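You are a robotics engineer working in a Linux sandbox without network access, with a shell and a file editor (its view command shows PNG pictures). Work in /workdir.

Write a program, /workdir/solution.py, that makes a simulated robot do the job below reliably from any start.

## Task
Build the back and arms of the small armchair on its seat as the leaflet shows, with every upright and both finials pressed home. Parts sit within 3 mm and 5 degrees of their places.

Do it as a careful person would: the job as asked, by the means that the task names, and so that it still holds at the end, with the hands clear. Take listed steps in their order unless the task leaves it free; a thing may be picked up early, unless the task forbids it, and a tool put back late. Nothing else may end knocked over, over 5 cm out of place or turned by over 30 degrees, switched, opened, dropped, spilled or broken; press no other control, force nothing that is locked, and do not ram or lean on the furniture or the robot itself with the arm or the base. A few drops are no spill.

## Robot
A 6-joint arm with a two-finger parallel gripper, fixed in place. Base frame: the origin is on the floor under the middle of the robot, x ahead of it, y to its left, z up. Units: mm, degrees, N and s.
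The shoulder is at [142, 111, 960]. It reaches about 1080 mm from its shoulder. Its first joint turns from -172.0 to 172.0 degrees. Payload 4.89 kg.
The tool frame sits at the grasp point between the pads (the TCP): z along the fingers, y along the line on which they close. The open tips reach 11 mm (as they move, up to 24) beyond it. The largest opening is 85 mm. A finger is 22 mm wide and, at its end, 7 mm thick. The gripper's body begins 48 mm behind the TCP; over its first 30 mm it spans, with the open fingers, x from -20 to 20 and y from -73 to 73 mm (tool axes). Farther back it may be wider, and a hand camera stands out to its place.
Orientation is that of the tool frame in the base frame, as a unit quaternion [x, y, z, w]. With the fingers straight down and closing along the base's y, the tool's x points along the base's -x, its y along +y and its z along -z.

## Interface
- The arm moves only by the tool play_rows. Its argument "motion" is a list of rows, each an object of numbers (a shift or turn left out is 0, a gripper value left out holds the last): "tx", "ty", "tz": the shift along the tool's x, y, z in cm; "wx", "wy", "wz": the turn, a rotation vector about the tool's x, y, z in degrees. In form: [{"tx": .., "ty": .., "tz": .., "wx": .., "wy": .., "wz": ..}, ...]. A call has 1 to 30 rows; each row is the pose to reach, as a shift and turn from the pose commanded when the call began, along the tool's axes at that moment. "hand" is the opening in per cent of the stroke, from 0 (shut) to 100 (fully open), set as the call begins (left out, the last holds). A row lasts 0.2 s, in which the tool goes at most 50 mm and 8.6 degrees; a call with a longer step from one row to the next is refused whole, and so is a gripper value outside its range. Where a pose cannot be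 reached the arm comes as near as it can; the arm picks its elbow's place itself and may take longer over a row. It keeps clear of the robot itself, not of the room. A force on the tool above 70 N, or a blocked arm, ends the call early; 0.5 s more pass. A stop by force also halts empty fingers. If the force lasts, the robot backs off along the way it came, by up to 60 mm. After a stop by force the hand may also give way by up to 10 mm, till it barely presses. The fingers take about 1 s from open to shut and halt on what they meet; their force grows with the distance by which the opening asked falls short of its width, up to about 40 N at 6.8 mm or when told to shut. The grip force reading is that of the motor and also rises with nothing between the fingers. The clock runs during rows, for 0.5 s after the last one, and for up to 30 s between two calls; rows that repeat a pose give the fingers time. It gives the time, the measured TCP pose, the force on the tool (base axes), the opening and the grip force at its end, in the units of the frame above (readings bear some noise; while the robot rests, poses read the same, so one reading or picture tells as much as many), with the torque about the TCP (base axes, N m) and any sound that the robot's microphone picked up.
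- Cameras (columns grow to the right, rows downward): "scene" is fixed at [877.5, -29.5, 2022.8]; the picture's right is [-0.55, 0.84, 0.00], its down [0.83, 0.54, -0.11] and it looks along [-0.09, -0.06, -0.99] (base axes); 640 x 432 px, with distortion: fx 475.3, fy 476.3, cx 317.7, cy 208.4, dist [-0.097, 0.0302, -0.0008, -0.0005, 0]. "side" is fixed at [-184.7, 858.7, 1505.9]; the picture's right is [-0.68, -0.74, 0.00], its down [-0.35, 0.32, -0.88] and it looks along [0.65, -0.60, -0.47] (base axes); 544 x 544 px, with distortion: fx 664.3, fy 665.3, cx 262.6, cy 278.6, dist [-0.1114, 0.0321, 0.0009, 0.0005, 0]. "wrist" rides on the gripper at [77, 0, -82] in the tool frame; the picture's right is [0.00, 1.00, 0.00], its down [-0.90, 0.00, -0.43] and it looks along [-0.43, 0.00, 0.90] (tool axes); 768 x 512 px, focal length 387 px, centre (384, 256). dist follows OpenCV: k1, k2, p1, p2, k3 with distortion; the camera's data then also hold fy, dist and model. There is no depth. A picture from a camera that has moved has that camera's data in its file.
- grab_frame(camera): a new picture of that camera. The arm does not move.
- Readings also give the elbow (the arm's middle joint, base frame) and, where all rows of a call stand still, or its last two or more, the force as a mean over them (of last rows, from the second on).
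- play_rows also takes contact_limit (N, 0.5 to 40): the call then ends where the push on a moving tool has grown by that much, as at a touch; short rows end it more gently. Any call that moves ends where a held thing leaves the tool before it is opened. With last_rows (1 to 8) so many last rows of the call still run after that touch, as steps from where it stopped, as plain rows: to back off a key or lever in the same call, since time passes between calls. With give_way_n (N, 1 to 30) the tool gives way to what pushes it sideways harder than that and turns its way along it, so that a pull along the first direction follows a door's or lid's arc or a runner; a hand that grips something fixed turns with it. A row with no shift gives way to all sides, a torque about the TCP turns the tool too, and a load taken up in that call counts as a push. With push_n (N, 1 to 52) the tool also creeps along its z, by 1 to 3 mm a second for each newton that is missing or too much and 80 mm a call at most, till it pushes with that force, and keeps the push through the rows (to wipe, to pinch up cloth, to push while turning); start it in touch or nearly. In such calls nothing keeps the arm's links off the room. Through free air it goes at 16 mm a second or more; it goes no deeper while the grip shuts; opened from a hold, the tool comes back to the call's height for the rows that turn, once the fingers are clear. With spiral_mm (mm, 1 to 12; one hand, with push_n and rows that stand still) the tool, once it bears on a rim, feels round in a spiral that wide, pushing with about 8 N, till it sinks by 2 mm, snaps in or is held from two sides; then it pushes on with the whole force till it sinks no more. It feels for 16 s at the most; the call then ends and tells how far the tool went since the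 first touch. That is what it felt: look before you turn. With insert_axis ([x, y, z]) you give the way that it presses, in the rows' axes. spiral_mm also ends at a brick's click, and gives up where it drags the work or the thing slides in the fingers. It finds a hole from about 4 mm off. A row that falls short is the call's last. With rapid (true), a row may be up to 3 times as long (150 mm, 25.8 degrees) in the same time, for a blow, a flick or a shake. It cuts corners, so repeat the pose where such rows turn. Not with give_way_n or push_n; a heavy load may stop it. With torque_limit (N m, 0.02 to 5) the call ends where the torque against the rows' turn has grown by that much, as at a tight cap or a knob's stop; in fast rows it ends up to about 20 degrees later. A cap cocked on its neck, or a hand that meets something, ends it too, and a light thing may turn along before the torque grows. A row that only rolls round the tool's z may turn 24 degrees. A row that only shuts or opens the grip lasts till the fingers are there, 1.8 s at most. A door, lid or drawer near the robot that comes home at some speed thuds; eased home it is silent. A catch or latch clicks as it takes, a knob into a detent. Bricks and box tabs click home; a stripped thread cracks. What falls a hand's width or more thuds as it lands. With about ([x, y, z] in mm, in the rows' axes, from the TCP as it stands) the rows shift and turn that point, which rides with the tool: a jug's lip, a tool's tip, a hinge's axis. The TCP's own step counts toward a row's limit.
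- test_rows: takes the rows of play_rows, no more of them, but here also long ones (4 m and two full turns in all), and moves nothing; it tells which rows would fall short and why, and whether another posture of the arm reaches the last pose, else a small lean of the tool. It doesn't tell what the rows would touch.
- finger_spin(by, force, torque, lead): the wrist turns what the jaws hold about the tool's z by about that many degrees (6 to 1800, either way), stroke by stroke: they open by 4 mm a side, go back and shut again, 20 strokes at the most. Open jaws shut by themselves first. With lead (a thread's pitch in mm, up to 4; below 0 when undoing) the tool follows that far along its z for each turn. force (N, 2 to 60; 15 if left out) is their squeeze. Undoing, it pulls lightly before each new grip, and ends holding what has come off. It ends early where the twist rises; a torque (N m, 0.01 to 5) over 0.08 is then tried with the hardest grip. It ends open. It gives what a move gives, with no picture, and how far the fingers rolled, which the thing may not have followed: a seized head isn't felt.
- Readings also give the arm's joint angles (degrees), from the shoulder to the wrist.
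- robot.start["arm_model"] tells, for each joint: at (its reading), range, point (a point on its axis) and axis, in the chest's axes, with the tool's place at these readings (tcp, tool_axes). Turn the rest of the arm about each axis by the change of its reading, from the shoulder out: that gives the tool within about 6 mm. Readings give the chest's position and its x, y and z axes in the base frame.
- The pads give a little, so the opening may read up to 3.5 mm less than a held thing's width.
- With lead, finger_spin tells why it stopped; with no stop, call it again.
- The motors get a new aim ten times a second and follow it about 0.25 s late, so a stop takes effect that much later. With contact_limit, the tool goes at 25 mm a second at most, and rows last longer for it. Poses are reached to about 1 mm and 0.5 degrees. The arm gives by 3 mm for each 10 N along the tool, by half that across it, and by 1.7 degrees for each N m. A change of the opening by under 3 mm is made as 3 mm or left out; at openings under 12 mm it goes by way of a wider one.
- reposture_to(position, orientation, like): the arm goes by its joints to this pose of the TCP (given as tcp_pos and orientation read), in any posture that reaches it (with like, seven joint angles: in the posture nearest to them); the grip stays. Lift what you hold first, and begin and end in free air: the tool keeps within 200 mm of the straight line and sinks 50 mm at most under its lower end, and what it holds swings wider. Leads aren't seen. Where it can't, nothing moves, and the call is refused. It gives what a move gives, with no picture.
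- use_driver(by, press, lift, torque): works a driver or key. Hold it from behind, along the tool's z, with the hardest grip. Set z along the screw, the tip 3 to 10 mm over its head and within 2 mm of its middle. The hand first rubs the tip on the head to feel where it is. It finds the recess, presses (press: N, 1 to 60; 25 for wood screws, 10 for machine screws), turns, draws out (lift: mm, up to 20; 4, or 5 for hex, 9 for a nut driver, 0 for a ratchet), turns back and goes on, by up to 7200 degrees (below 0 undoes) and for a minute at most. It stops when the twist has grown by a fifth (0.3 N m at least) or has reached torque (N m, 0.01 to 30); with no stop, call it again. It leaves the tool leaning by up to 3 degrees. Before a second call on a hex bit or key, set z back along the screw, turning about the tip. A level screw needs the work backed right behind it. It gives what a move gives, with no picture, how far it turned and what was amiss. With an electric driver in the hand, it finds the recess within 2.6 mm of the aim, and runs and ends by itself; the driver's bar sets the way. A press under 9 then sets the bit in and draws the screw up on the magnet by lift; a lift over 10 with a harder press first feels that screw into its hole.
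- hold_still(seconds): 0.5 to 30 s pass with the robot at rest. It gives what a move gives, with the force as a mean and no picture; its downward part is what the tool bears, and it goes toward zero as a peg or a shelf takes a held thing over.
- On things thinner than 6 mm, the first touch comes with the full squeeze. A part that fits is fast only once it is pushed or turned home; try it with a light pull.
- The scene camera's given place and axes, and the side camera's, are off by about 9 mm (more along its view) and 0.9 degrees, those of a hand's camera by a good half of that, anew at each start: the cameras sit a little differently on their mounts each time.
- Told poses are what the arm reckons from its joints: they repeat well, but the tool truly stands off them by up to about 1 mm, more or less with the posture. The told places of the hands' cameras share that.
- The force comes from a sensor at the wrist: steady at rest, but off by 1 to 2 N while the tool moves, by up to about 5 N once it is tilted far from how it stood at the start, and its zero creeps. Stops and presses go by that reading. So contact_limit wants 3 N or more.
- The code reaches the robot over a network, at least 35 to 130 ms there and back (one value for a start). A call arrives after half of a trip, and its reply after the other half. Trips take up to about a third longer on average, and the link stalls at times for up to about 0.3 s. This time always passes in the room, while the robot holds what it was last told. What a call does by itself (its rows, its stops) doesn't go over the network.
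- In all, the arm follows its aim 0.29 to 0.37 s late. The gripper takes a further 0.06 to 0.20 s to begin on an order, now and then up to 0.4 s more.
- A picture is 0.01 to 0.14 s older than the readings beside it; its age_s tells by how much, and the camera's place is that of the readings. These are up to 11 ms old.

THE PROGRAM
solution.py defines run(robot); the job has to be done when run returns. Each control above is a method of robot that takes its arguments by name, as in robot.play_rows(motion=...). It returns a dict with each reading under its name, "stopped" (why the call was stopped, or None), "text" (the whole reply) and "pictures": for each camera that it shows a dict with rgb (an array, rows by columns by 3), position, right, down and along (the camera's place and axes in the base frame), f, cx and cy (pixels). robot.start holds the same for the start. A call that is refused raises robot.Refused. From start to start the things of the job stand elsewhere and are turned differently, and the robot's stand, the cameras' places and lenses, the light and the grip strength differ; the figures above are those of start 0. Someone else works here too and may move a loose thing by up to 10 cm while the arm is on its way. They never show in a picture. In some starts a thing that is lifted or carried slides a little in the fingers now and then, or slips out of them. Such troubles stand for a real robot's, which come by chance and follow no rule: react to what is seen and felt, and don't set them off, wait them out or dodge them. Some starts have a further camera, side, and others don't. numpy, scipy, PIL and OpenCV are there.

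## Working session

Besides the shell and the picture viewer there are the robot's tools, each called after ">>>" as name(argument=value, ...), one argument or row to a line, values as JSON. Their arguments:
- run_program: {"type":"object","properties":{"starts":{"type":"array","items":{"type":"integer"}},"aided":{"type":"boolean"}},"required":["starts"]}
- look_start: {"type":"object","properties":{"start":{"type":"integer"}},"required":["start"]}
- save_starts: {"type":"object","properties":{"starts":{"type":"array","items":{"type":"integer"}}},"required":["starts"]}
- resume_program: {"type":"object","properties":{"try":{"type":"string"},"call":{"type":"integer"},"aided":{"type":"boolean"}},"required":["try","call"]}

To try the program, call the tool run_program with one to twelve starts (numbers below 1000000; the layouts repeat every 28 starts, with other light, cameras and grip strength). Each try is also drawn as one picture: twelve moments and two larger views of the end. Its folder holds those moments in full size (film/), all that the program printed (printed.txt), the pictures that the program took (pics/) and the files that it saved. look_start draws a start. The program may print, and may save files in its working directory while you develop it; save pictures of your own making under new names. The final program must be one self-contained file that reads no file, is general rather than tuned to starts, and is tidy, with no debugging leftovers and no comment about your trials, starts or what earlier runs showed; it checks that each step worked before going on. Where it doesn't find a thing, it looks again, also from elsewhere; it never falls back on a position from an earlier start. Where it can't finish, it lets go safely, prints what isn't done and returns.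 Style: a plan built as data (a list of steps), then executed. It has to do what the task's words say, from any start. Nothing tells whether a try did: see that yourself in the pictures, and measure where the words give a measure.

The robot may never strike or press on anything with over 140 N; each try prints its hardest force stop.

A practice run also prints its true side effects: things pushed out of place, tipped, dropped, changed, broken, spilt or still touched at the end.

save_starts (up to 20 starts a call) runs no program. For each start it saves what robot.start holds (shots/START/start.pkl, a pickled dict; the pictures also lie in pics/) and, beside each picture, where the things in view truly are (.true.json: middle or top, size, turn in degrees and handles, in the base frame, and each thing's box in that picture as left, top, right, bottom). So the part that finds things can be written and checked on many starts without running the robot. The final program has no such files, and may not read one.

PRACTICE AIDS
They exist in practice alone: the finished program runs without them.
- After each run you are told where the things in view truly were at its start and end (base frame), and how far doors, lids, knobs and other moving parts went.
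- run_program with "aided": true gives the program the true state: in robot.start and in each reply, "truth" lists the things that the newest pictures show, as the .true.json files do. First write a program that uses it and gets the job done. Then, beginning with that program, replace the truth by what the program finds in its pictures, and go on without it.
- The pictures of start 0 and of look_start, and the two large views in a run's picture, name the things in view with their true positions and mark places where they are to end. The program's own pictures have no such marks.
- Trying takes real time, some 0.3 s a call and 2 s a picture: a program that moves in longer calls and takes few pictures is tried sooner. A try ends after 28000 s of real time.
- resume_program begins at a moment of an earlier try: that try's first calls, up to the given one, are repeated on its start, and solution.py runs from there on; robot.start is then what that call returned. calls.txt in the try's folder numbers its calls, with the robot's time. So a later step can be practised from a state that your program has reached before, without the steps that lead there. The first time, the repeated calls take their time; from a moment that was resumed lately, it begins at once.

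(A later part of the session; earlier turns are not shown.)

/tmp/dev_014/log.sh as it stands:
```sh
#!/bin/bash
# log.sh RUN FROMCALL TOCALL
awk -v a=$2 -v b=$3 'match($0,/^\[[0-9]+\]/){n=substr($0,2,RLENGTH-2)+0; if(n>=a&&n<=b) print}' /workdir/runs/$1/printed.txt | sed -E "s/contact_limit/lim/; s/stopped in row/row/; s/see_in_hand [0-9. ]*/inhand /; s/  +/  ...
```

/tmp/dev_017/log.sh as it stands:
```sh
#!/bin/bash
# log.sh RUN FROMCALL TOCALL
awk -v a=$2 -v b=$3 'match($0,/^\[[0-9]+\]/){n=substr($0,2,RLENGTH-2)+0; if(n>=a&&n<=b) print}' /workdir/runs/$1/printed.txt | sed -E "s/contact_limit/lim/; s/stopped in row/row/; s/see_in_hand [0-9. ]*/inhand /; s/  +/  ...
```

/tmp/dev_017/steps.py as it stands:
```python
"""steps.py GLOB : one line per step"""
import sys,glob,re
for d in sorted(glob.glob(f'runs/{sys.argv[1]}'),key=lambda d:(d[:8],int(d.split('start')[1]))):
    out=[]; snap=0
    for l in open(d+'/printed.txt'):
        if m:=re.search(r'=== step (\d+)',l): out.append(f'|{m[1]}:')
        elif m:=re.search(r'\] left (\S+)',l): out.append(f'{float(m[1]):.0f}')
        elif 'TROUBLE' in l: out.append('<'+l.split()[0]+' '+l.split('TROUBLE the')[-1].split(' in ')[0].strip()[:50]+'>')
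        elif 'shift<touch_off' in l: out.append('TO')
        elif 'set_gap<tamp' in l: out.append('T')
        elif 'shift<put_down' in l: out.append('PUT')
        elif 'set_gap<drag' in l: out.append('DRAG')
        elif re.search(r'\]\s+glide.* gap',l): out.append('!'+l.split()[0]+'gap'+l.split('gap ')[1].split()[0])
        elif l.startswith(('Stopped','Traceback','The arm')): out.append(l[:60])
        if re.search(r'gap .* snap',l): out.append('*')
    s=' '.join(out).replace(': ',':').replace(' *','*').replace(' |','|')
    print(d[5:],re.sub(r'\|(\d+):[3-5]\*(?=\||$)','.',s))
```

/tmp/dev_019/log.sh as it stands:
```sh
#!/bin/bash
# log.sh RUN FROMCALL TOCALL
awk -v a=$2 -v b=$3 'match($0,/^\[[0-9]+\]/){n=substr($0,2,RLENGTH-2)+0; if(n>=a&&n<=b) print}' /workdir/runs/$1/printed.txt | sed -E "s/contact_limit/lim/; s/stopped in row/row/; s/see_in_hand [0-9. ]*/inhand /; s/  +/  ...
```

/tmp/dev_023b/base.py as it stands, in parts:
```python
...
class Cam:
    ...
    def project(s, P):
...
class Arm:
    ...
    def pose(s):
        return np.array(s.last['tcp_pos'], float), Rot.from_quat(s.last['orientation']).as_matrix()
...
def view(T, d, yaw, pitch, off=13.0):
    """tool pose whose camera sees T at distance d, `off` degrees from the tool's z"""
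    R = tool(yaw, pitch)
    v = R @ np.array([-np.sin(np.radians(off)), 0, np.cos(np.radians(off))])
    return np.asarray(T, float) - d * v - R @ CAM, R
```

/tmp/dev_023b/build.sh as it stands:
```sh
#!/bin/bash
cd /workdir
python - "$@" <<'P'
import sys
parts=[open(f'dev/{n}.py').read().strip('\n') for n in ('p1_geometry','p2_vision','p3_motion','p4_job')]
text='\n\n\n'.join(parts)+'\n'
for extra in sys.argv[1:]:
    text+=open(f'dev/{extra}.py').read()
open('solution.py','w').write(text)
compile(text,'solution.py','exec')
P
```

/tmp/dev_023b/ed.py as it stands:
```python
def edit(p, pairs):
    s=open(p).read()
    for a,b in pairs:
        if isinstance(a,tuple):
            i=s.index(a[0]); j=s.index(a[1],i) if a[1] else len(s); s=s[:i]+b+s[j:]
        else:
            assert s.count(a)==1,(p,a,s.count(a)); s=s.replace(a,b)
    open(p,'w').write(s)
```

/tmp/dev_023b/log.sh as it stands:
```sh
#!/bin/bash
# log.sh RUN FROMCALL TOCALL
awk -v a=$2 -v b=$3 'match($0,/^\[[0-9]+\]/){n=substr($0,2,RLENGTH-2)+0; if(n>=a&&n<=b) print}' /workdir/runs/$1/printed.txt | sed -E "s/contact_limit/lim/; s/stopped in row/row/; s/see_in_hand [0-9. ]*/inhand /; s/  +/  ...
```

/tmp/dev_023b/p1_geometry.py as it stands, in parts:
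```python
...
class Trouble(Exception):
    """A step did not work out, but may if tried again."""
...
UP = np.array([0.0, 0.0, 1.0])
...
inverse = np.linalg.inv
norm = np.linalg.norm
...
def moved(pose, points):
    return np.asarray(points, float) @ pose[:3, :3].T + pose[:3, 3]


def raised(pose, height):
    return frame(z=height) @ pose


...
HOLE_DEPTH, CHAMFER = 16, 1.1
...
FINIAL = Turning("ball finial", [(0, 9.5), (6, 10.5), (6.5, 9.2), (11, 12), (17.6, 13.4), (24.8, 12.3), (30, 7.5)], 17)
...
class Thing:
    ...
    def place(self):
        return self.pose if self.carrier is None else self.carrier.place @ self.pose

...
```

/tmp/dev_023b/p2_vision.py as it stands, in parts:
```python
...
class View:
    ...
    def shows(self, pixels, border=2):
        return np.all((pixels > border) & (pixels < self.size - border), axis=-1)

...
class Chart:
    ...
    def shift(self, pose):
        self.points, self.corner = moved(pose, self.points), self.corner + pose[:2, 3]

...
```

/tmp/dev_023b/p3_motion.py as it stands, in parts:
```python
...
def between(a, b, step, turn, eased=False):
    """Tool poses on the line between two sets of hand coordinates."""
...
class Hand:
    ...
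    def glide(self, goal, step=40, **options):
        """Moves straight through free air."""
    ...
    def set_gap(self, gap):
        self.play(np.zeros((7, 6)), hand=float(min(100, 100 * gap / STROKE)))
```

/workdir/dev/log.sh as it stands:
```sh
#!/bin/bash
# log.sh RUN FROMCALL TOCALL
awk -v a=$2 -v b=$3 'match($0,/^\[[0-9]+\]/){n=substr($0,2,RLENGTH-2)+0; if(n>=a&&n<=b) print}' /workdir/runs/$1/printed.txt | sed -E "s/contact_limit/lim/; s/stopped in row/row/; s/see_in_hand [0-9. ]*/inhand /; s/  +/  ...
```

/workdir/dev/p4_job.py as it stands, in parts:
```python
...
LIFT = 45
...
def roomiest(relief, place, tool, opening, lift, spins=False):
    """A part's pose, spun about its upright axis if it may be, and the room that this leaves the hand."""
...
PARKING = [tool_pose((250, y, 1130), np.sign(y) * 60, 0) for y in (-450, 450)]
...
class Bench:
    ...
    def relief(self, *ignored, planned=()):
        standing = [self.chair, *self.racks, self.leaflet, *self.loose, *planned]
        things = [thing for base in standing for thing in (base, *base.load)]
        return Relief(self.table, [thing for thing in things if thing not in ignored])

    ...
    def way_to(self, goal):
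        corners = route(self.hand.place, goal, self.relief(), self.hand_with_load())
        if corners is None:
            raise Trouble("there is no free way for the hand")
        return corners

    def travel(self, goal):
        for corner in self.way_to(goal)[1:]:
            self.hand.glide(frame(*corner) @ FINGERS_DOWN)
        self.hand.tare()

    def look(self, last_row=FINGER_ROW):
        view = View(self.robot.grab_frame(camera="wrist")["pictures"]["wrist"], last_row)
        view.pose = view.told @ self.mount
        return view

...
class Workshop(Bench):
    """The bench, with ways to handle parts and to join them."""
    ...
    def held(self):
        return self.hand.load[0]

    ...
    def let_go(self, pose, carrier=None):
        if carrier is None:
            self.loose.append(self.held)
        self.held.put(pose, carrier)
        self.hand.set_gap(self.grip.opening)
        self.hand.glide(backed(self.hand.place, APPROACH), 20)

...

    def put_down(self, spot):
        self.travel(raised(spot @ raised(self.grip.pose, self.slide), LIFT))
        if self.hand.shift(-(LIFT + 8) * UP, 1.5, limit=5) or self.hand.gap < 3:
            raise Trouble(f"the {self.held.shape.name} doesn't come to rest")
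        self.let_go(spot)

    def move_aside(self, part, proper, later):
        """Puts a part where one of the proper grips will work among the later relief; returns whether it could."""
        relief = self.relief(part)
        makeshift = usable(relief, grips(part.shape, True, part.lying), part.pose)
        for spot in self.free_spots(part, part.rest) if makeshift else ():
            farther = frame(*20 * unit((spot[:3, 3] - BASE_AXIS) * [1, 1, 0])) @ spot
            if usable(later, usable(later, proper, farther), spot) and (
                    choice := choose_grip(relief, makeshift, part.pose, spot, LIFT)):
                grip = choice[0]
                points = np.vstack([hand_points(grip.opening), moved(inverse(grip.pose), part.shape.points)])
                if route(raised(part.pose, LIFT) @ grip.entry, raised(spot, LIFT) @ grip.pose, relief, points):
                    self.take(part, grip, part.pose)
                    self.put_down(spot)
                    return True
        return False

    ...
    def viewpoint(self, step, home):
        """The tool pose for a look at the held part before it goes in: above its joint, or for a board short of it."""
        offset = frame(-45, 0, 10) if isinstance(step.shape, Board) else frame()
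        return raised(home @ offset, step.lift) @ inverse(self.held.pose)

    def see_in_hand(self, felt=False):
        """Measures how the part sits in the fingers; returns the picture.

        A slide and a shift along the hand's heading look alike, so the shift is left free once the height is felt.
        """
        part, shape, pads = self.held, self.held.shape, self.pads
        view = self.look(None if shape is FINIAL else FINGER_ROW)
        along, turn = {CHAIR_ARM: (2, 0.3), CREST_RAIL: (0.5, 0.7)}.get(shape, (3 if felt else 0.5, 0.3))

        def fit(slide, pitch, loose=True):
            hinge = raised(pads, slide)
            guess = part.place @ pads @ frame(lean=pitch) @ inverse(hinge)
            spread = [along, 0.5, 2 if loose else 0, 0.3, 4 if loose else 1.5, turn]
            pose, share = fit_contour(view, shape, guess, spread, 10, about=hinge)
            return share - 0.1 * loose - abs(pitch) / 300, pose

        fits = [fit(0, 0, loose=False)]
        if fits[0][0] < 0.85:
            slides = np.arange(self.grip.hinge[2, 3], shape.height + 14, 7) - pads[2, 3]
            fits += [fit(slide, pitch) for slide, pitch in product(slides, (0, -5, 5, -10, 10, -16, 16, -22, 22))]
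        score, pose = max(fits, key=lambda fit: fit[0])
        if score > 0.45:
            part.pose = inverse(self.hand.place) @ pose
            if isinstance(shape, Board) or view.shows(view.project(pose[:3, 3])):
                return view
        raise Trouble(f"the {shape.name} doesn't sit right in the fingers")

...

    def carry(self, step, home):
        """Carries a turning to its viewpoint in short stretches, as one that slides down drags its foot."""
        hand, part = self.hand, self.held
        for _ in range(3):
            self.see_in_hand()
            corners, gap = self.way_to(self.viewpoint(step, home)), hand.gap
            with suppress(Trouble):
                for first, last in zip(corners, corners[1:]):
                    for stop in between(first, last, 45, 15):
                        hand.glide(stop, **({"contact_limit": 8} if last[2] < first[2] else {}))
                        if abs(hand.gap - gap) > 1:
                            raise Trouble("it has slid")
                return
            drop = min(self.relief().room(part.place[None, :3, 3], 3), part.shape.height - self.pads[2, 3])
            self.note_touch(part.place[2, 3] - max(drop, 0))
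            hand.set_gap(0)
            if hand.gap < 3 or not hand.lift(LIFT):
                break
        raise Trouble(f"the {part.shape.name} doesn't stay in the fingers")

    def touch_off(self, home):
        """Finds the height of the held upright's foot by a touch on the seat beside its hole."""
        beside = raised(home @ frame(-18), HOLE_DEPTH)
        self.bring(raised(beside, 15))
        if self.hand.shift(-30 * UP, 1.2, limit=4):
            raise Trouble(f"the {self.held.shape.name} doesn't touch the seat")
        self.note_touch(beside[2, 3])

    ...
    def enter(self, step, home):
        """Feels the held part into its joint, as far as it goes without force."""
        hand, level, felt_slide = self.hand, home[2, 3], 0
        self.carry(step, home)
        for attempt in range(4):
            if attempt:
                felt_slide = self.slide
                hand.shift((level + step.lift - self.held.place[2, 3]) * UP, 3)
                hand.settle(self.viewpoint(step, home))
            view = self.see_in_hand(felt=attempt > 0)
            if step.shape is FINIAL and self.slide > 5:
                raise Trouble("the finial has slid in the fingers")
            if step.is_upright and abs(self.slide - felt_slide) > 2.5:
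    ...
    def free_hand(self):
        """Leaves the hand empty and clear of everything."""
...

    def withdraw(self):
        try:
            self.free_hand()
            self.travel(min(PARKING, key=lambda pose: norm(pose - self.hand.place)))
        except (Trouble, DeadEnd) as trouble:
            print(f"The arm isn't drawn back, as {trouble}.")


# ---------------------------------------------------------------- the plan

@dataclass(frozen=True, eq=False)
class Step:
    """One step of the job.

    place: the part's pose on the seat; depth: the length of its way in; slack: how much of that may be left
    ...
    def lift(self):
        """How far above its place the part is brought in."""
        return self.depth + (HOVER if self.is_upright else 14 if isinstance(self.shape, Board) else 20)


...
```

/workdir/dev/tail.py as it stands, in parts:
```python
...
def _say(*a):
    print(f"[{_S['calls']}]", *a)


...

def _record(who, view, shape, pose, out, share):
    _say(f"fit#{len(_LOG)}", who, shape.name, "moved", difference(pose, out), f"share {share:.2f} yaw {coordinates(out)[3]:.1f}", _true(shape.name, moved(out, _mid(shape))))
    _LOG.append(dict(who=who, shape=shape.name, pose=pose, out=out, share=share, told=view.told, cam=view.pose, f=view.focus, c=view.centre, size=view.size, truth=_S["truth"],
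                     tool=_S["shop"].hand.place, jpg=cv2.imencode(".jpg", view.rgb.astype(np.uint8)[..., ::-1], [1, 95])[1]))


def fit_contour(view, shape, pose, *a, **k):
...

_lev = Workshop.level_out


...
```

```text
                                                                                                                                                                                                                                                                                                                                                                                                                                                                                                                                                                                                                                                                                                                                                                                                                                                                                                                                                                                                          
.                                                                                                                                                                                                                                                                                                                                                                                                                                                                                                                                                                                                                                                                                                                                                                                                                                                                                                                                                                                                                                                                                                                                                                                                                                                     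                                                                                                                                                                                                                                                                                                       
calls 260 real 529 cpu 109

start 74: the program ran to its end; ended at 1506 s after 690 calls; force stops 0; side effects: none; picture: runs/026_start74/film.png
truly, at the start (base frame, mm): chair arm middle [785.0, -386.0, 749.0], turned -90.0 degrees; chair arm middle [747.0, -522.0, 749.0], turned 98.0 degrees; curved crest rail middle [693.0, 465.0, 761.0], turned 157.0 degrees; back post middle [773.0, 287.0, 883.0], turned -86.0 degrees; back post middle [777.0, 231.0, 883.0], turned -86.0 degrees; long spindle middle [717.0, 283.0, 863.0], turned -86.0 degrees; long spindle middle [721.0, 227.0, 863.0], turned -86.0 degrees; long spindle middle [661.0, 279.0, 863.0], turned -86.0 degrees; long spindle middle [665.0, 223.0, 863.0], turned -86.0 degrees; long spindle middle [607.0, 247.0, 863.0], turned -86.0 degrees; arm stump middle [733.0, -229.0, 814.0], turned -89.0 degrees; arm stump middle [734.0, -285.0, 814.0], turned -89.0 degrees; short spindle middle [677.0, -229.0, 814.0], turned -89.0 degrees; short spindle middle [678.0, -285.0, 814.0], turned -89.0 degrees; ball finial middle [621.0, -230.0, 791.0], turned -89.0 degrees; ball finial middle [622.0, -286.0, 791.0], turned -89.0 degrees
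truly, at the end (base frame, mm): chair arm middle [709.0, -120.0, 876.0], turned -90.0 degrees; chair arm middle [709.0, 119.0, 876.0], turned -90.0 degrees; curved crest rail middle [805.0, -1.0, 983.0], turned -90.0 degrees; back post middle [798.0, 120.0, 882.0], turned -138.0 degrees; back post middle [798.0, -120.0, 882.0], turned -113.0 degrees; long spindle middle [813.0, 76.0, 861.0], turned -108.0 degrees; long spindle middle [813.0, -76.0, 861.0], turned -106.0 degrees; long spindle middle [821.0, 37.0, 861.0], turned -117.0 degrees; long spindle middle [821.0, -39.0, 861.0], turned -49.0 degrees; long spindle middle [824.0, -1.0, 861.0], turned -109.0 degrees; arm stump middle [632.0, -120.0, 812.0], turned -84.0 degrees; arm stump middle [632.0, 120.0, 812.0], turned -34.0 degrees; short spindle middle [715.0, -120.0, 812.0], turned -80.0 degrees; short spindle middle [715.0, 120.0, 812.0], turned -55.0 degrees; ball finial middle [798.0, -120.0, 1020.0], turned -146.0 degrees; ball finial middle [798.0, 120.0, 1020.0], turned -53.0 degrees
                                                                                                                                                                                                                                                                                                                                                                                                                                                                                                                                                                                                                                                                                                                                                                                                                                                                                                                                                                                                          
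.                                                                                                                                                                                                                                                                                                                                                                                                                                                                                                                                                                                                                                                                                                                                                                                                                                                                                                                                                                                                                                                                                                                                                                                                                                                                                                                                                                                                                                                                                                                                                            
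calls 690 real 1171 cpu 61

start 76: the program ran to its end; ended at 1568 s after 693 calls; force stops 0; side effects: none; picture: runs/026_start76/film.png
truly, at the start (base frame, mm): chair arm middle [711.0, -374.0, 749.0], turned -91.0 degrees; chair arm middle [651.0, -531.0, 749.0], turned -14.0 degrees; curved crest rail middle [659.0, 469.0, 761.0], turned 27.0 degrees; back post middle [748.0, 279.0, 883.0], turned -87.0 degrees; back post middle [751.0, 223.0, 883.0], turned -87.0 degrees; long spindle middle [692.0, 276.0, 863.0], turned -87.0 degrees; long spindle middle [695.0, 220.0, 863.0], turned -87.0 degrees; long spindle middle [637.0, 274.0, 863.0], turned -87.0 degrees; long spindle middle [639.0, 218.0, 863.0], turned -87.0 degrees; long spindle middle [582.0, 243.0, 863.0], turned -87.0 degrees; arm stump middle [771.0, -216.0, 814.0], turned -78.0 degrees; arm stump middle [782.0, -271.0, 814.0], turned -78.0 degrees; short spindle middle [716.0, -227.0, 814.0], turned -78.0 degrees; short spindle middle [728.0, -282.0, 814.0], turned -78.0 degrees; ball finial middle [661.0, -239.0, 791.0], turned -78.0 degrees; ball finial middle [673.0, -294.0, 791.0], turned -78.0 degrees
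truly, at the end (base frame, mm): chair arm middle [659.0, -120.0, 876.0], turned -90.0 degrees; chair arm middle [659.0, 120.0, 876.0], turned -90.0 degrees; curved crest rail middle [756.0, -1.0, 983.0], turned -90.0 degrees; back post middle [748.0, 120.0, 882.0], turned -134.0 degrees; back post middle [748.0, -120.0, 882.0], turned -115.0 degrees; long spindle middle [764.0, 76.0, 862.0], turned -160.0 degrees; long spindle middle [764.0, -76.0, 861.0], turned -48.0 degrees; long spindle middle [772.0, 38.0, 861.0], turned -118.0 degrees; long spindle middle [771.0, -39.0, 861.0], turned -51.0 degrees; long spindle middle [774.0, -1.0, 861.0], turned -111.0 degrees; arm stump middle [582.0, -120.0, 812.0], turned -100.0 degrees; arm stump middle [582.0, 120.0, 812.0], turned -105.0 degrees; short spindle middle [665.0, -120.0, 812.0], turned -70.0 degrees; short spindle middle [665.0, 120.0, 812.0], turned -44.0 degrees; ball finial middle [748.0, -120.0, 1020.0], turned -123.0 degrees; ball finial middle [748.0, 120.0, 1020.0], turned -25.0 degrees
                                                                                                                                                                                                                                                                                                                                                                                                                                                                                                                                                                                                                                                                                                                                                                                                                                                                                                                                                                                                          
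.                                                                                                                                                                                                                                                                                                                                                                                                                                                                                                                                                                                                                                                                                                                                                                                                                                                                                                                                                                                                                                                                                                                                                                                                                                                                                                                                                                                                                                                                                                                                                            
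calls 693 real 1196 cpu 73
```

```bash
cd /workdir; python dev/steps.py '026_*' | sed -E 's/!\[[0-9]+\]gap[0-9.]+ ?/!/g'; dev/log.sh 026_start73 195 270 170
```

```text
026_start57 |0:|1:.|3:10*|4:10*|5:13 4*|6:10*|7:!<[247] [247] TROUBLE it has slid> TO 5*.|9:13 4*|10:!<[383] [383] TROUBLE it has slid> TO 11 T*|11:11*|12:11*|13:(-2.3,-1.4) L140 L95 L50 L5|14:(1.9,-1.5) L132 L87 L43 L0|15:(-0.7,0.7) (-1.3,-1.3) L44 L1|16:(-0.8,-0.6) -0*|17:(-0.5,-0.7) -0*
026_start58 |0:|1:|2:12*|3:11*|4:10*|5:13 4*|6:14 4*|7:TO 3*|8:12*|9:10*|10:13 4*|11:11*|12:11*|13:(-2.,-1.) <[509] chair arm has slid> PUT PUT (-2.2,-1.) L139 L95 L51 L6 L1|14:(-1.7,1.1) L141 L96 L51 L8 L1|15:(-0.3,0.9) (-0.6,0.5) <[657] crest rail has slid> PUT PUT (-0.5,1.) (-0.7,0.3) <[689] fingers missed the crest rail> (-0.4,0.8) (-0.8,0.3) L46 L2|16:!(-0.7,1.1) 0*|17:(-2.,-0.2) 0*
026_start60 |0:|1:PUT PUT|2:11*|3:11*|4:11*|5:11*|6:14 13 13 4*|7:14 4*.....|13:(-0.5,-0.2) L141 L96 L52 L8 L0|14:(-0.1,-0.1) L140 L95 L50 L6|15:(-0.6,-0.1) (-1.1,0.6) L46 L1|16:(-1.,0.1) 0*|17:(-1.,0.1 s0.78) 1*
026_start62 |0:|1:PUT PUT|2:11*|3:13 4*|4:14 4*..|7:13 4*.|9:13 4*|10:11*|11:14 5*|12:10*|13:(0.8,-0.) L139 L95 L49 L5|14:(-1.1,0.8) L139 L95 L50 L6|15:(-1.2,0.3) (-1.,0.7) L48 L5|16:(0.9,0.2 s0.83) -0*|17:(-1.2,0.3) 0*
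026_start64 |0:|1:.|3:13 4*|4:!<[143] hand was stopped> TO 5*|5:14 4*.|7:13 4*..|10:14 4*.|12:!10*|13:(0.9,1.3) L140 L96 L52 L7 L1|14:(0.3,0.1) L138 L94 L49 L4|15:(-1.2,0.9) (-0.8,0.3) L45 L2|16:(-1.3,0.5 s0.78) -0*|17:(-2.3,-1.2) 0*
026_start68 |0:|1:..|4:11*|5:12*|6:13 4*|7:10*|8:11*|9:10*.|11:!5*|12:13 4*|13:(-0.7,-0.3) L139 L95 L50 L5|14:(0.9,-1.) !L140 L95 L50 L6|15:(-1.1,-1.) (-0.2,-0.1) <[621] crest rail has slid> PUT PUT (-1.2,-0.9) (-0.,-0.1) <[659] crest rail has slid> PUT PUT (-1.,-0.8) (-0.4,-0.2) L43 L2|16:(-0.2,0.7) 0*|17:(-0.8,0.3) -0*
026_start69 |0:|1:|2:11*|3:12*|4:!12*|5:12*|6:14 14 14 14 3*|7:12*|8:13*|9:13*.|11:10*|12:11*|13:(-1.3,0.5) L140 L96 L51 L7 L5|14:(-3.2,0.9) L139 L95 L51 L8 L1|15:(0.1,0.) (0.8,0.4) <[648] crest rail has slid> PUT PUT (0.3,-0.2) (1.,0.2) L40 L3|16:(-3.9,-0.5) -0 T*|17:(-2.1,-1.2) 0*
026_start70 |0:|1:|2:11*|3:13 4*|4:11*|5:13 4*|6:10*|7:13 4*|8:11*|9:12*|10:12*..|13:(-0.9,-0.5) L139 L95 L51 L6|14:(-0.4,-0.6) <[539] fingers missed the chair arm> (-0.1,-0.6) L140 L95 L50 L7 L0|15:(-1.3,-0.3) (-1.4,-0.1) L46 L2|16:(-1.4,0.6) 0*|17:(-1.3,0.9) -0*
026_start71 |0:|1:|2:11*|3:13 4*.|5:6*|6:13 4*.|8:11*|9:11*.|11:13 4*|12:10*|13:(0.5,-0.2) L141 L96 L52 L8 L-0|14:(0.2,-0.) L141 L97 L52 L8 L0|15:(-1.2,-1.4) (-0.2,-1.) L46 L1|16:(-0.2,-0.1) -0*|17:(-0.7,-0.5) 0*
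026_start73 |0:|1:|2:13 4*.|4:11*|5:14 4*|6:!TO <[242] long spindle doesn't touch the seat> <[244] long spindle doesn't sit right> <[245] re is no free way for the hand> <[247] long spindle doesn't sit right> <[248] re is no free way for the hand> <[250] long spindle doesn't sit right> <[251] re is no free way for the hand> <[253] long spindle doesn't sit right> <[254] re is no free way for the hand> <[256] long spindle doesn't sit right> <[257] re is no free way for the hand> Stopped, as there is no free way for the hand. Not done:pre <[259] long spindle doesn't sit right> <[260] re is no free way for the hand> The arm isn't drawn back, as there is no free way for the ha
026_start74 |0:|1:|2:11*|3:13*|4:11*.|6:10*|7:10*|8:10*.|10:10*.|12:13 4*|13:(0.,0.8) L139 L94 L49 L5|14:(-2.1,1.6) L140 L96 L52 L7 L0|15:(-0.9,0.8) (-1.3,0.) L44 L1|16:(0.5,-0.1) 0*|17:(-2.,-0.7) 0*
026_start76 |0:|1:|2:11*|3:14 4*|4:12*|5:14 5*|6:13 4*|7:12*.|9:13 4*|10:10*|11:13*|12:10*|13:(0.1,0.9) L140 L95 L51 L6 L1|14:(-2.2,1.9) L140 L95 L50 L6|15:(0.2,0.8) (-1.5,-0.1) L46 L1|16:(0.5,0.9 s0.65) -0*|17:(-0.9,-0.7) 1*
[196] fit#20 inhand long spindle moved [-0.8 0.1 0. 0. 0.7 -0.] share 0.84 yaw 47.6 true-fit [-0. 0. -0.5] yaw -51.0 tilt 0
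[196] joint [0.2 -0.1]
[198] shift<feel_down<_feel2 lim: 5 [858.2 -183. 827.3] F [0.8 -0.9 1.] M0.19 gap 14.3 23.6 row 12: touch 
[198] left 13.8
[199] shift<feel_down<_feel2 lim: 9 [857.6 -183.2 824.3] F [-2.1 -1.8 5.] M0.36 gap 14.3 24.1 
[200] shift<feel_down<_feel2 lim: 9 [857.6 -183.1 817.5] F [-1.4 -0.2 2.7] M0.34 gap 14.3 23.4 row 9: touch 
[200] left 4.1
[201] shift<press [857.8 -183.2 817.6] F [-2.5 0.2 6.7] M0.37 gap 14.3 24.1 
[202] shift<press [857.9 -183.4 817.5] F [-3.4 0.8 12.6] M0.41 gap 14.3 23.5 
[203] shift<press [858.1 -182.9 813.5] F [-3. -0.3 9.3] M0.38 gap 14.3 23.5 snap 
[204] shift<relax<press [857.8 -182.8 813.4] F [0.7 -0.2 2.5] M0.20 gap 14.3 23.6 
[205] set_gap<let_go hand: 31.8 [857.8 -182.8 813.5] F [0.8 -0.6 1.6] M0.23 gap 27.2 0.0 
[206] === step 6 press in long spindle t=517
[212] fit#21 locate 0.85 0.85 tall rack moved [0.2 -0. 0. 0. 0. -0.] share 0.85 yaw 2.5 
[213] set_gap<take<fetch hand: 31.8 [807.8 84.4 989.5] F [0.3 -0.8 0.7] M0.08 gap 27.2 0.1 
[215] fit#22 confirm long spindle moved [-0.2 0.1 0. 0. 0. 0.] share 0.83 yaw 13.8 true-fit [1. 0.8 -0.1] yaw -88.0 tilt 0
[219] set_gap<take<fetch hand: 0.0 [838.5 191.4 815.2] F [1.2 -0.4 1.5] M0.30 gap 14.3 23.5 
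[220] shift<lift<take lim: 6 [838.4 191.5 860.7] F [1.5 -0.5 0.8] M0.26 gap 14.3 23.9 
[221] fit#23 inhand long spindle moved [-1.6 -0.3 0. -0.1 1.3 -0.] share 0.94 yaw 13.3 true-fit [-1.1 0.7 -0.6] yaw -87.0 tilt 0
[228] glide<carry<enter lim: 8 [659.6 117.5 861.1] F [0.7 0.5 4.5] M0.36 gap 13.6 24.3 
[238] fit#24 inhand long spindle moved [-10.4 1. -83.7 0.2 4.2 -0.] share 0.64 yaw -61.7 true-fit [3.8 -7.1 27.7] yaw -165.0 tilt 41
[242] shift<touch_off<enter lim: 4 [850.1 -1. 898.] F [1.2 -1.2 -0.5] M0.12 gap 13.6 23.8 
[242] TROUBLE the long spindle doesnt touch the seat in touch_off<enter<carry_out
[243] set_gap<free_hand hand: 0.0 [850.1 -0.9 898.] F [1.2 -1.2 -0.5] M0.14 gap 13.6 24.1 
[244] TROUBLE the long spindle doesnt sit right in the fingers in see_in_hand<outer<free_hand
[244] fit#25 inhand long spindle moved [-52.1 -0.5 41.5 0.1 27. -0.] share 0.73 yaw -62.1 true-fit [3.3 -5.4 -1.5] yaw -166.0 tilt 37
[245] shift<lift<set_back lim: 6 [850.1 -1.1 922.] F [1.5 -1.2 -0.9] M0.15 gap 13.6 24.0 
[245] TROUBLE there is no free way for the hand in way_to<travel<put_down<set_back
[246] set_gap<free_hand hand: 0.0 [850.1 -1.1 922.] F [1.5 -1.1 -1.] M0.14 gap 13.6 23.8 
[247] TROUBLE the long spindle doesnt sit right in the fingers in see_in_hand<outer<free_hand
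[247] fit#26 inhand long spindle moved [-9.6 -0.2 2.4 0.1 4.9 -0.] share 0.92 yaw -62.1 true-fit [3.1 -4.1 -3.2] yaw -165.0 tilt 37
[248] shift<lift<set_back lim: 6 [850. -1. 924.] F [1.2 -0.9 -0.9] M0.12 gap 13.6 23.8 
[248] TROUBLE there is no free way for the hand in way_to<travel<put_down<set_back
[249] set_gap<free_hand hand: 0.0 [850. -1. 924.] F [1.2 -0.9 -0.8] M0.14 gap 13.6 24.0 
[250] TROUBLE the long spindle doesnt sit right in the fingers in see_in_hand<outer<free_hand
[250] fit#27 inhand long spindle moved [0.6 0.1 -0. 0. -0.3 0.] share 0.91 yaw -62.1 true-fit [3.2 -4.1 -3.1] yaw -165.0 tilt 37
[251] shift<lift<set_back lim: 6 [850. -1. 924.8] F [1.3 -0.7 -0.9] M0.13 gap 13.6 24.1 
[251] TROUBLE there is no free way for the hand in way_to<travel<put_down<set_back
[252] set_gap<free_hand hand: 0.0 [850. -1. 924.7] F [1.3 -0.7 -0.9] M0.12 gap 13.6 23.5 
[253] TROUBLE the long spindle doesnt sit right in the fingers in see_in_hand<outer<free_hand
[253] fit#28 inhand long spindle moved [0.8 0. 0. -0. -0.4 0.] share 0.94 yaw -62.1 true-fit [3.2 -4.1 -2.8] yaw -165.0 tilt 37
[254] shift<lift<set_back lim: 6 [850. -1. 926.] F [1.1 -0.8 -0.9] M0.12 gap 13.6 23.6 
[254] TROUBLE there is no free way for the hand in way_to<travel<put_down<set_back
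[255] set_gap<free_hand hand: 0.0 [850. -1. 926.] F [1.1 -0.8 -0.9] M0.12 gap 13.6 23.3 
[256] TROUBLE the long spindle doesnt sit right in the fingers in see_in_hand<outer<free_hand
[256] fit#29 inhand long spindle moved [-1.3 0.1 0. 0. 0.6 0.] share 0.95 yaw -62.1 true-fit [3.1 -4.1 -3.1] yaw -165.0 tilt 37
[257] shift<lift<set_back lim: 6 [851. -1.1 926.9] F [1. -0.9 -0.9] M0.10 gap 13.6 23.8 
[257] TROUBLE there is no free way for the hand in way_to<travel<put_down<set_back
[258] set_gap<free_hand<withdraw hand: 0.0 [851. -1.1 926.9] F [1. -0.9 -1.] M0.10 gap 13.6 24.2 
[259] TROUBLE the long spindle doesnt sit right in the fingers in see_in_hand<outer<free_hand<withdraw
[259] fit#30 inhand long spindle moved [-0.7 -0.3 0. -0.1 0.4 0.] share 0.96 yaw -62.1 true-fit [3.2 -3.9 -3.] yaw -165.0 tilt 37
[260] shift<lift<set_back lim: 6 [850.8 -1.1 927.9] F [1.1 -0.8 -1.] M0.10 gap 13.6 23.6 
[260] TROUBLE there is no free way for the hand in way_to<travel<put_down<set_back
```

```bash
cd /workdir; cat dev/multi.py | head -40; python dev/multi.py 026_start73:23 026_start73:24 026_start73:25 026_start73:27
```

```text
"""multi.py [cX0,Y0,X1,Y1,ZOOM] RUN:i RUN:i ..."""
import sys; a=sys.argv[1:]; __name__='x'; exec(open('dev/show.py').read())
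crop,zoom=None,1
if a[0].startswith('c'): *crop,zoom=map(int,a[0][1:].split(',')); a=a[1:]
sheet([tile(load(x.split(':')[0]+'/')[int(x.split(':')[1])],crop,zoom) for x in a],3 if not crop else max(1,1800//((crop[2]-crop[0])*zoom)))
```

View /workdir/pics/show.png

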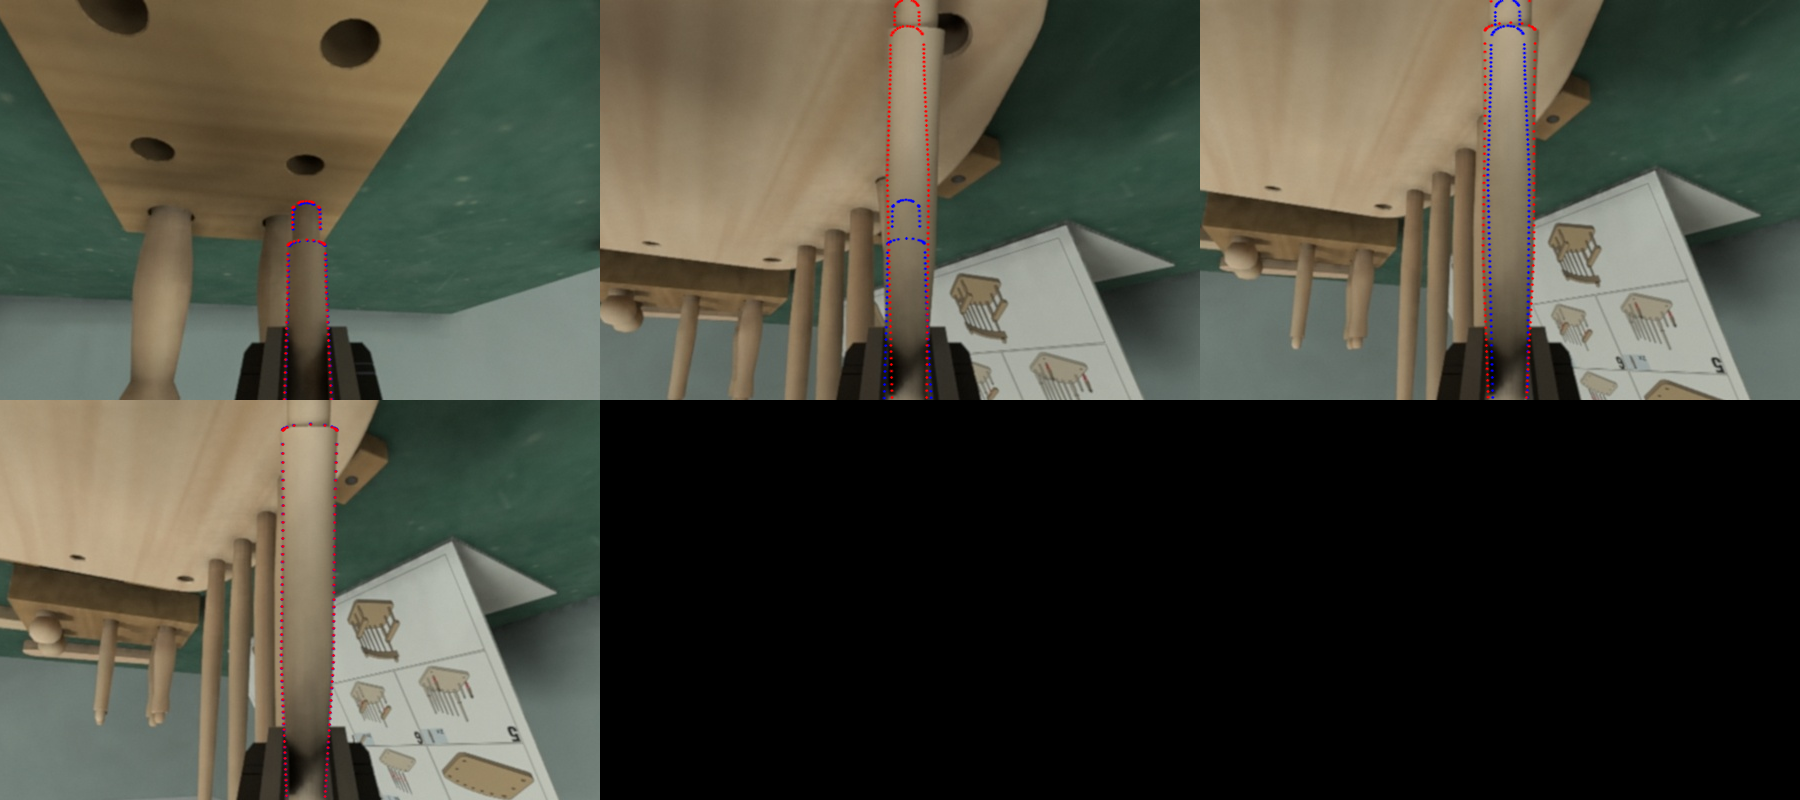

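```bash
cd /workdir; dev/log.sh 026_start58 655 692 170; echo; dev/log.sh 026_start70 528 546 170; echo; dev/log.sh 026_start68 612 662 170 | grep -v find
```

```text
[657] fit#79 inhand crest rail moved [0.4 -0.1 -6.4 -0.2 0. -0.] share 0.88 yaw 0.2 true-fit [-0.9 -1.7 -1.2] yaw -90.0 tilt 0
[657] TROUBLE the crest rail has slid in the fingers in slip_over<carry_out<_carry2
[658] set_gap<free_hand hand: 0.0 [828.4 2.2 1079.2] F [-1.8 0.7 -1.5] M0.31 gap 20.7 22.1 
[659] fit#80 inhand crest rail moved [0.1 -0. 0. -0. 0. 0.1] share 0.85 yaw 0.2 true-fit [-1. -1.8 -1.2] yaw -90.0 tilt 0
[660] shift<lift<set_back lim: 6 [828.5 2.1 1079.7] F [-1.7 0.6 -1.4] M0.26 gap 20.7 21.7 
[666] shift<put_down<set_back lim: 5 [762.2 -414. 789.7] F [-1. 0.3 -0.7] M0.20 gap 20.7 21.8 
[667] shift<put_down<set_back lim: 5 [762.3 -413.9 784.9] F [-1.6 0.5 0.4] M0.34 gap 20.7 21.7 row 7: touch 
[668] set_gap<let_go<put_down hand: 37.6 [762.3 -413.9 784.9] F [-1.3 0.1 -0.3] M0.14 gap 32.3 0.0 
[673] find tall rack [744. 260. 740. 172. -0. 0.] 0.86 
[673] find short rack [727.9 -260.1 740. -0. -0. 0.] 0.95 
[673] find crest rail [755.8 -384. 740. -90. -0. 0.] 0.87 true-fit [3.2 -4. 0.] yaw 180.0 tilt 0
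[676] fit#81 post_top back post moved [-0.5 1. 0. 0. 0. 0.] share 1.00 yaw 0.0 true-fit [1.1 -1.1 0.1] yaw -114.0 tilt 0
[678] fit#82 post_top back post moved [-0.7 0.3 0. 0. 0. 0.] share 1.00 yaw 0.0 true-fit [1.3 -0.4 0.1] yaw -149.0 tilt 0
[680] fit#83 locate 1.00 0.04 crest rail moved [4.5 2.3 0.4 0. 0. -0.] share 1.00 yaw -90.0 true-fit [0.9 0.5 -0.4] yaw 180.0 tilt 0
[681] set_gap<take<fetch hand: 37.6 [733.3 -315. 994.7] F [-1.2 1.3 -0.2] M0.24 gap 32.3 0.1 
[684] fit#84 confirm crest rail moved [0.3 0.9 0. 0. 0. 0.] share 1.00 yaw -90.0 true-fit [0. 0.8 -0.4] yaw 180.0 tilt 0
[689] set_gap<take<fetch hand: 0.0 [759.6 -415.2 776.4] F [-0.8 1. -0.4] M0.18 gap 0.0 17.3 
[689] TROUBLE the fingers missed the crest rail in take<fetch<carry_out
[690] set_gap<free_hand hand: 11.8 [759.6 -415.2 776.4] F [-0.8 1. -0.4] M0.18 gap 9.9 0.1 

[528] fit#58 post_top back post moved [-0.4 -0.6 0. 0. 0. 0.] share 1.00 yaw 0.0 true-fit [0.6 0.8 -0.5] yaw -167.0 tilt 0
[534] fit#59 locate 0.99 0.38 chair arm moved [-0.1 -0.1 0. 0. 0. -0.] share 0.99 yaw 6.0 true-fit [-0. 0.5 -1.] yaw -84.0 tilt 0
[535] set_gap<take<fetch hand: 58.8 [757.4 -478.1 981.1] F [-0.7 -0.3 0.8] M0.10 gap 50.0 0.0 
[537] fit#60 confirm chair arm moved [-0.3 0.4 0. 0. 0. 0.] share 1.00 yaw 6.0 true-fit [0.3 0.1 -1.] yaw -84.0 tilt 0
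[539] set_gap<take<fetch hand: 0.0 [790.5 -544.5 765.9] F [-0.1 -0. 1.3] M0.02 gap 0.0 17.6 
[539] TROUBLE the fingers missed the chair arm in take<fetch<carry_out
[540] set_gap<free_hand hand: 11.8 [790.5 -544.5 765.9] F [-0.1 0. 1.3] M0.02 gap 10.1 0.1 
[545] find tall rack [820. 188. 740. 148. -0. 0.] 0.97 
[545] find short rack [711.9 -352.1 740. 6. -0. 0.] 0.96 
[545] find chair arm [922.1 -456.9 740. 2. -0. 0.] 0.89 true-fit [3. -0. 0.] yaw -89.0 tilt 0
[545] find crest rail [795.8 396. 740. -90. -0. 0.] 0.83 true-fit [1.2 -10. 0.] yaw 180.0 tilt 0

[612] set_gap<take<fetch hand: 0.0 [915.3 376.1 776.7] F [0. 0.2 2.] M0.22 gap 20.8 34.0 
[613] shift<lift<take lim: 6 [915.3 375.7 821.9] F [-0.1 0.1 -0.] M0.06 gap 20.8 33.8 
[621] fit#71 inhand crest rail moved [0.4 1.4 -7.4 2.5 0. -0.4] share 1.00 yaw -0.1 true-fit [-0.7 -0.5 4.] yaw -90.0 tilt 0
[621] TROUBLE the crest rail has slid in the fingers in slip_over<carry_out<_carry2
[622] set_gap<free_hand hand: 0.0 [828.3 -100.6 1078.2] F [-0.6 -0.3 -0.8] M0.11 gap 20.8 33.8 
[623] fit#72 inhand crest rail moved [0. 0.2 0. 0.4 0. -0.] share 0.98 yaw -0.1 true-fit [-0.8 -0.5 4.] yaw -90.0 tilt 0
[624] shift<lift<set_back lim: 6 [828.5 -100.7 1078.8] F [-0.6 -0.2 -0.9] M0.09 gap 20.8 34.0 
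[631] shift<put_down<set_back lim: 5 [625.8 -443.6 789.6] F [0.4 0.2 -0.7] M0.11 gap 20.8 33.3 
[632] shift<put_down<set_back lim: 5 [626. -443.9 780.3] F [0.6 0.7 2.6] M0.37 gap 20.8 34.2 row 9: touch 
[633] set_gap<let_go<put_down hand: 37.6 [626. -444. 780.3] F [0.7 0.1 0.9] M0.12 gap 32.3 0.0 
[640] fit#73 post_top back post moved [-1.2 -0.9 0. 0. 0. 0.] share 1.00 yaw 0.0 true-fit [1.2 -0.8 0.6] yaw -116.0 tilt 0
[642] fit#74 post_top back post moved [-0. -0.1 0. 0. 0. 0.] share 1.00 yaw 0.0 true-fit [0.7 -0.6 0.6] yaw -138.0 tilt 0
[644] fit#75 locate 1.00 0.07 crest rail moved [-0.6 -3.8 -0.1 0. 0. 0.9] share 1.00 yaw -157.1 true-fit [0.2 -0.3 0.1] yaw 113.0 tilt 0
[645] set_gap<take<fetch hand: 37.6 [579.1 -445.8 992.1] F [-0.1 0.5 3.] M0.22 gap 32.3 0.1 
[648] fit#76 confirm crest rail moved [-0.1 0.5 0. 0. 0. -0.] share 0.99 yaw -157.1 true-fit [-0.1 0. 0.1] yaw 113.0 tilt 0
[651] set_gap<take<fetch hand: 0.0 [626.1 -446.2 775.1] F [-0.2 0.2 1.3] M0.08 gap 20.8 33.6 
[652] shift<lift<take lim: 6 [626.5 -446.2 820.] F [-0. 0.1 -1.3] M0.04 gap 20.8 33.4 
[659] fit#77 inhand crest rail moved [0.3 1.4 -21.5 1.6 -0. -0.2] share 1.00 yaw -0.3 true-fit [0.1 -1.2 3.7] yaw -90.0 tilt 0
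[659] TROUBLE the crest rail has slid in the fingers in slip_over<carry_out<_carry2
[660] set_gap<free_hand hand: 0.0 [828.7 -99.5 1076.] F [-0.5 -0.1 -1.3] M0.13 gap 20.8 33.8 
[661] fit#78 inhand crest rail moved [0.1 -0.2 -0. -0.2 -0. 0.1] share 0.98 yaw -0.2 true-fit [-0. -1.1 3.8] yaw -90.0 tilt 0
[662] shift<lift<set_back lim: 6 [828.8 -99.6 1077.6] F [-0.4 -0.3 -1.6] M0.12 gap 20.8 33.5 
```

```bash
cd /workdir; python - <<'E'
import glob,re,collections,numpy as np
d=collections.defaultdict(list)
for f in glob.glob('runs/02[456]_*/printed.txt'):
    for l in open(f):
        if m:=re.search(r'see_in_hand ([\d.]+) ?([\d.]*) (\D+) moved \[ *(\S+) +(\S+) +(\S+)',l):
            d[m[3],abs(float(m[6]))>2].append((float(m[1]),float(m[6])))
for k,v in sorted(d.items()):
    a=np.array(v)
    print(k,len(a), np.percentile(a[:,0],[0,2,10,50,90,100]).round(2) if not k[1] else [(s,round(z)) for s,z in sorted(v)][-12:])
E
```

```text
('arm stump', False) 63 [0.8  0.82 0.86 0.94 0.98 1.  ]
('arm stump', True) 3 [(0.38, -12), (0.5, -13), (0.63, 2)]
('back post', False) 67 [0.6  0.7  0.82 0.95 0.99 1.  ]
('back post', True) 12 [(0.0, -36), (0.13, -26), (0.18, -16), (0.27, -4), (0.29, 3), (0.31, -36), (0.32, -26), (0.67, -2), (0.82, -3), (0.85, -3), (0.85, -3), (0.85, -3)]
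('ball finial', False) 56 [0.5  0.56 0.67 0.87 0.92 0.97]
('chair arm', False) 151 [0.85 0.89 0.93 1.   1.   1.  ]
('chair arm', True) 5 [(0.56, -11), (0.67, -9), (0.81, -15), (0.82, -8), (0.96, 2)]
('crest rail', False) 46 [0.74 0.76 0.81 0.92 0.99 1.  ]
('crest rail', True) 4 [(0.56, -6), (0.62, -22), (0.67, -7), (0.83, -6)]
('long spindle', False) 177 [0.56 0.67 0.84 0.94 0.99 1.  ]
('long spindle', True) 14 [(0.22, -84), (0.26, -31), (0.26, -29), (0.37, 42), (0.39, -33), (0.44, -57), (0.44, -21), (0.48, -4), (0.52, -21), (0.53, -82), (0.69, -4), (0.73, 2)]
('short spindle', False) 68 [0.71 0.78 0.86 0.94 0.98 1.  ]
('short spindle', True) 4 [(0.3, -35), (0.33, -45), (0.38, -36), (0.41, -48)]
```

```bash
cd /workdir; python - <<'E'
import sys; sys.path.insert(0,'dev')
from ed import edit
edit('dev/p4_job.py',[
(('    def put_down(self, spot):','    def move_aside'),'''    def put_down(self, spot):
        """Lowers the held part onto the table; one that hangs askew in the fingers turns level as it lands."""
        tool, shape = spot @ raised(self.grip.pose, self.slide), self.held.shape
        height = LIFT + self.table - moved(tool @ self.held.pose, shape.points)[:, 2].min()
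        self.travel(raised(tool, height))
        if self.hand.shift(-(height + 8) * UP, 1.5, limit=6) or self.hand.gap < 3:
            raise Trouble(f"the {shape.name} doesn't come to rest")
        self.let_go(spot)

'''),
('''product(slides, (0, -5, 5, -10, 10, -16, 16, -22, 22))]''','''product(slides, range(-36, 37, 6))]'''),
('''view.shows(view.project(pose[:3, 3])):''','''view.shows(view.project(moved(pose, HOLE_DEPTH * UP))):'''),
(('    def carry(self, step, home):','    def touch_off'),'''    def hop(self, goal):
        """Moves the held turning a short way; returns whether it then sits in the fingers as before."""
        hand, part, gap = self.hand, self.held, self.hand.gap
        try:
            hand.glide(goal, **({"contact_limit": 8} if goal[2, 3] < hand.place[2, 3] - 3 else {}))
        except Trouble:
            return False
        return abs(hand.gap - gap) < 1 and (part.shape is FINIAL or fit_contour(
            self.look(), part.shape, part.place, [0.5, 0.5, 0, 0.3, 1.5, 0.3], 10, about=self.pads)[1] > 0.6)

    def carry(self, step, home):
        """Carries a turning to its viewpoint in short hops, as one that slides down drags its foot.

        Returns its pose at home, spun anew if it has slid.
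        """
        hand, part = self.hand, self.held
        for attempt in range(6):
            self.see_in_hand()
            if attempt:
                home, room = roomiest(self.relief(), home, inverse(part.pose), self.grip.opening, step.lift, True)
                if not room:
                    break
            corners = self.way_to(self.viewpoint(step, home))
            if all(self.hop(stop) for leg in zip(corners, corners[1:]) for stop in between(*leg, 40, 15)):
                return home
            hand.set_gap(0)
            if hand.gap < 3 or not hand.lift(LIFT):
                break
        raise Trouble(f"the {part.shape.name} doesn't stay in the fingers")

'''),
('''        self.carry(step, home)
''','''        home = self.carry(step, home)
'''),
(('    def withdraw(self):','# ---------------------------------------------------------------- the plan'),'''    def withdraw(self):
        """Ends with the hand empty and drawn back; a part that can't be put aside is lowered where it is."""
        with suppress(Trouble, DeadEnd):
            self.free_hand()
        try:
            if self.hand.load:
                self.hand.shift((self.table - self.hand.place[2, 3]) * UP, 3, limit=5)
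                self.let_go(self.held.place)
            self.travel(min(PARKING, key=lambda pose: norm(pose - self.hand.place)))
        except Trouble as trouble:
            print(f"The arm isn't drawn back, as {trouble}.")


'''),
])
edit('dev/tail.py',[
('''    else:
        _record(who, view, shape, pose, out, share)
    return out, share
''','''    elif who != "hop" or share <= 0.6:
        _record(who, view, shape, pose, out, share)
    return out, share
'''),
('''_lev = Workshop.level_out
''','''_hop = Workshop.hop


def _hop2(self, goal):
    out = _hop(self, goal)
    if not out:
        _say("HOPFAIL", self.hand.place[:3, 3], self.hand.gap)
    return out


Workshop.hop = _hop2
_lev = Workshop.level_out
'''),
])
edit('dev/steps.py',[
('''        elif re.search(r'\\]\\s+glide.* gap',l): out.append('!'+l.split()[0]+'gap'+l.split('gap ')[1].split()[0])
''','''        elif 'HOPFAIL' in l: out.append('HOP'+l.split()[0])
        elif (m:=re.search(r'see_in_hand.* moved \\[ *(\\S+) +(\\S+) +(\\S+) +(\\S+) +(\\S+)',l)) and max(abs(float(m[3])),abs(float(m[5])))>4: out.append(f'slid({float(m[3]):.0f},{float(m[5]):.0f}°)')
'''),
('''        elif m:=re.search(r'post_top back post moved \\[ *(\\S+) +(\\S+).*share (\\S+)',l): out.append(f'({m[1]},{m[2]}'+('' if float(m[3])>0.85 else ' s'+m[3])+')')
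''','''        elif m:=re.search(r'post_top back post moved \\[ *(\\S+) +(\\S+).*share (\\S+)',l):
            if float(m[3])<0.85 or max(abs(float(m[1])),abs(float(m[2])))>3: out.append(f'({m[1]},{m[2]} s{m[3]})')
'''),
('''    print(d[5:],re.sub(r'\\|(\\d+):[3-5]\\*(?=\\||$)','.',s))''','''    s=re.sub(r'L1[34]\\d L[89]\\d L[45]\\d( L[678])? L-?[0-6]\\b','ok',s); s=re.sub(r'L4\\d L-?[0-6]\\b','ok',s)
    print(d[5:],re.sub(r'\\|(\\d+):((1[34] )?[3-6]\\*|1[0-3]\\*|ok|-?[01]\\*|)(?=\\||$)','.',s))'''),
])
E
dev/build.sh tail; python dev/steps.py '026_*'; grep -n "def grab_frame\|def play_rows\|class " dev/mock.py
```

```text
026_start57 .......|7:<[247] [247] TROUBLE it has slid> slid(-4,3°) TO 5*..|10:<[383] [383] TROUBLE it has slid> TO 11 T*...|14:slid(-8,3°) ok...
026_start58 .......|7:slid(-16,0°) TO 3*.....|13:slid(-15,1°) <[509] chair arm has slid> PUT PUT ok.|15:slid(-6,0°) <[657] crest rail has slid> PUT PUT <[689] fingers missed the crest rail> ok..
026_start60 .|1:PUT PUT....|6:14 13 13 4*..........|17:(-1.,0.1 s0.78) 1*
026_start62 .|1:PUT PUT..............|16:(0.9,0.2 s0.83) -0*.
026_start64 ....|4:<[143] hand was stopped> slid(2,10°) TO 5*.........|14:slid(-9,3°) ok.|16:(-1.3,0.5 s0.78) -0*.
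026_start68 ..............|14:slid(-11,4°) ok|15:slid(-7,0°) <[621] crest rail has slid> PUT PUT slid(-22,-0°) <[659] crest rail has slid> PUT PUT ok..
026_start69 ......|6:14 14 14 14 3*.......|14:(-3.2,0.9 s1.00) ok|15:slid(-6,-0°) <[648] crest rail has slid> PUT PUT ok|16:(-3.9,-0.5 s0.87) -0 T*.
026_start70 ..............|14:<[539] fingers missed the chair arm> ok...
026_start71 ..................
026_start73 ......|6:slid(-84,4°) TO <[242] long spindle doesn't touch the seat> <[244] long spindle doesn't sit right> slid(42,27°) <[245] re is no free way for the hand> <[247] long spindle doesn't sit right> slid(2,5°) <[248] re is no free way for the hand> <[250] long spindle doesn't sit right> <[251] re is no free way for the hand> <[253] long spindle doesn't sit right> <[254] re is no free way for the hand> <[256] long spindle doesn't sit right> <[257] re is no free way for the hand> Stopped, as there is no free way for the hand. Not done:pre <[259] long spindle doesn't sit right> <[260] re is no free way for the hand> The arm isn't drawn back, as there is no free way for the ha
026_start74 ..................
026_start76 ................|16:(0.5,0.9 s0.65) -0*.
13:    class R: start=d; Refused=KeyError
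```

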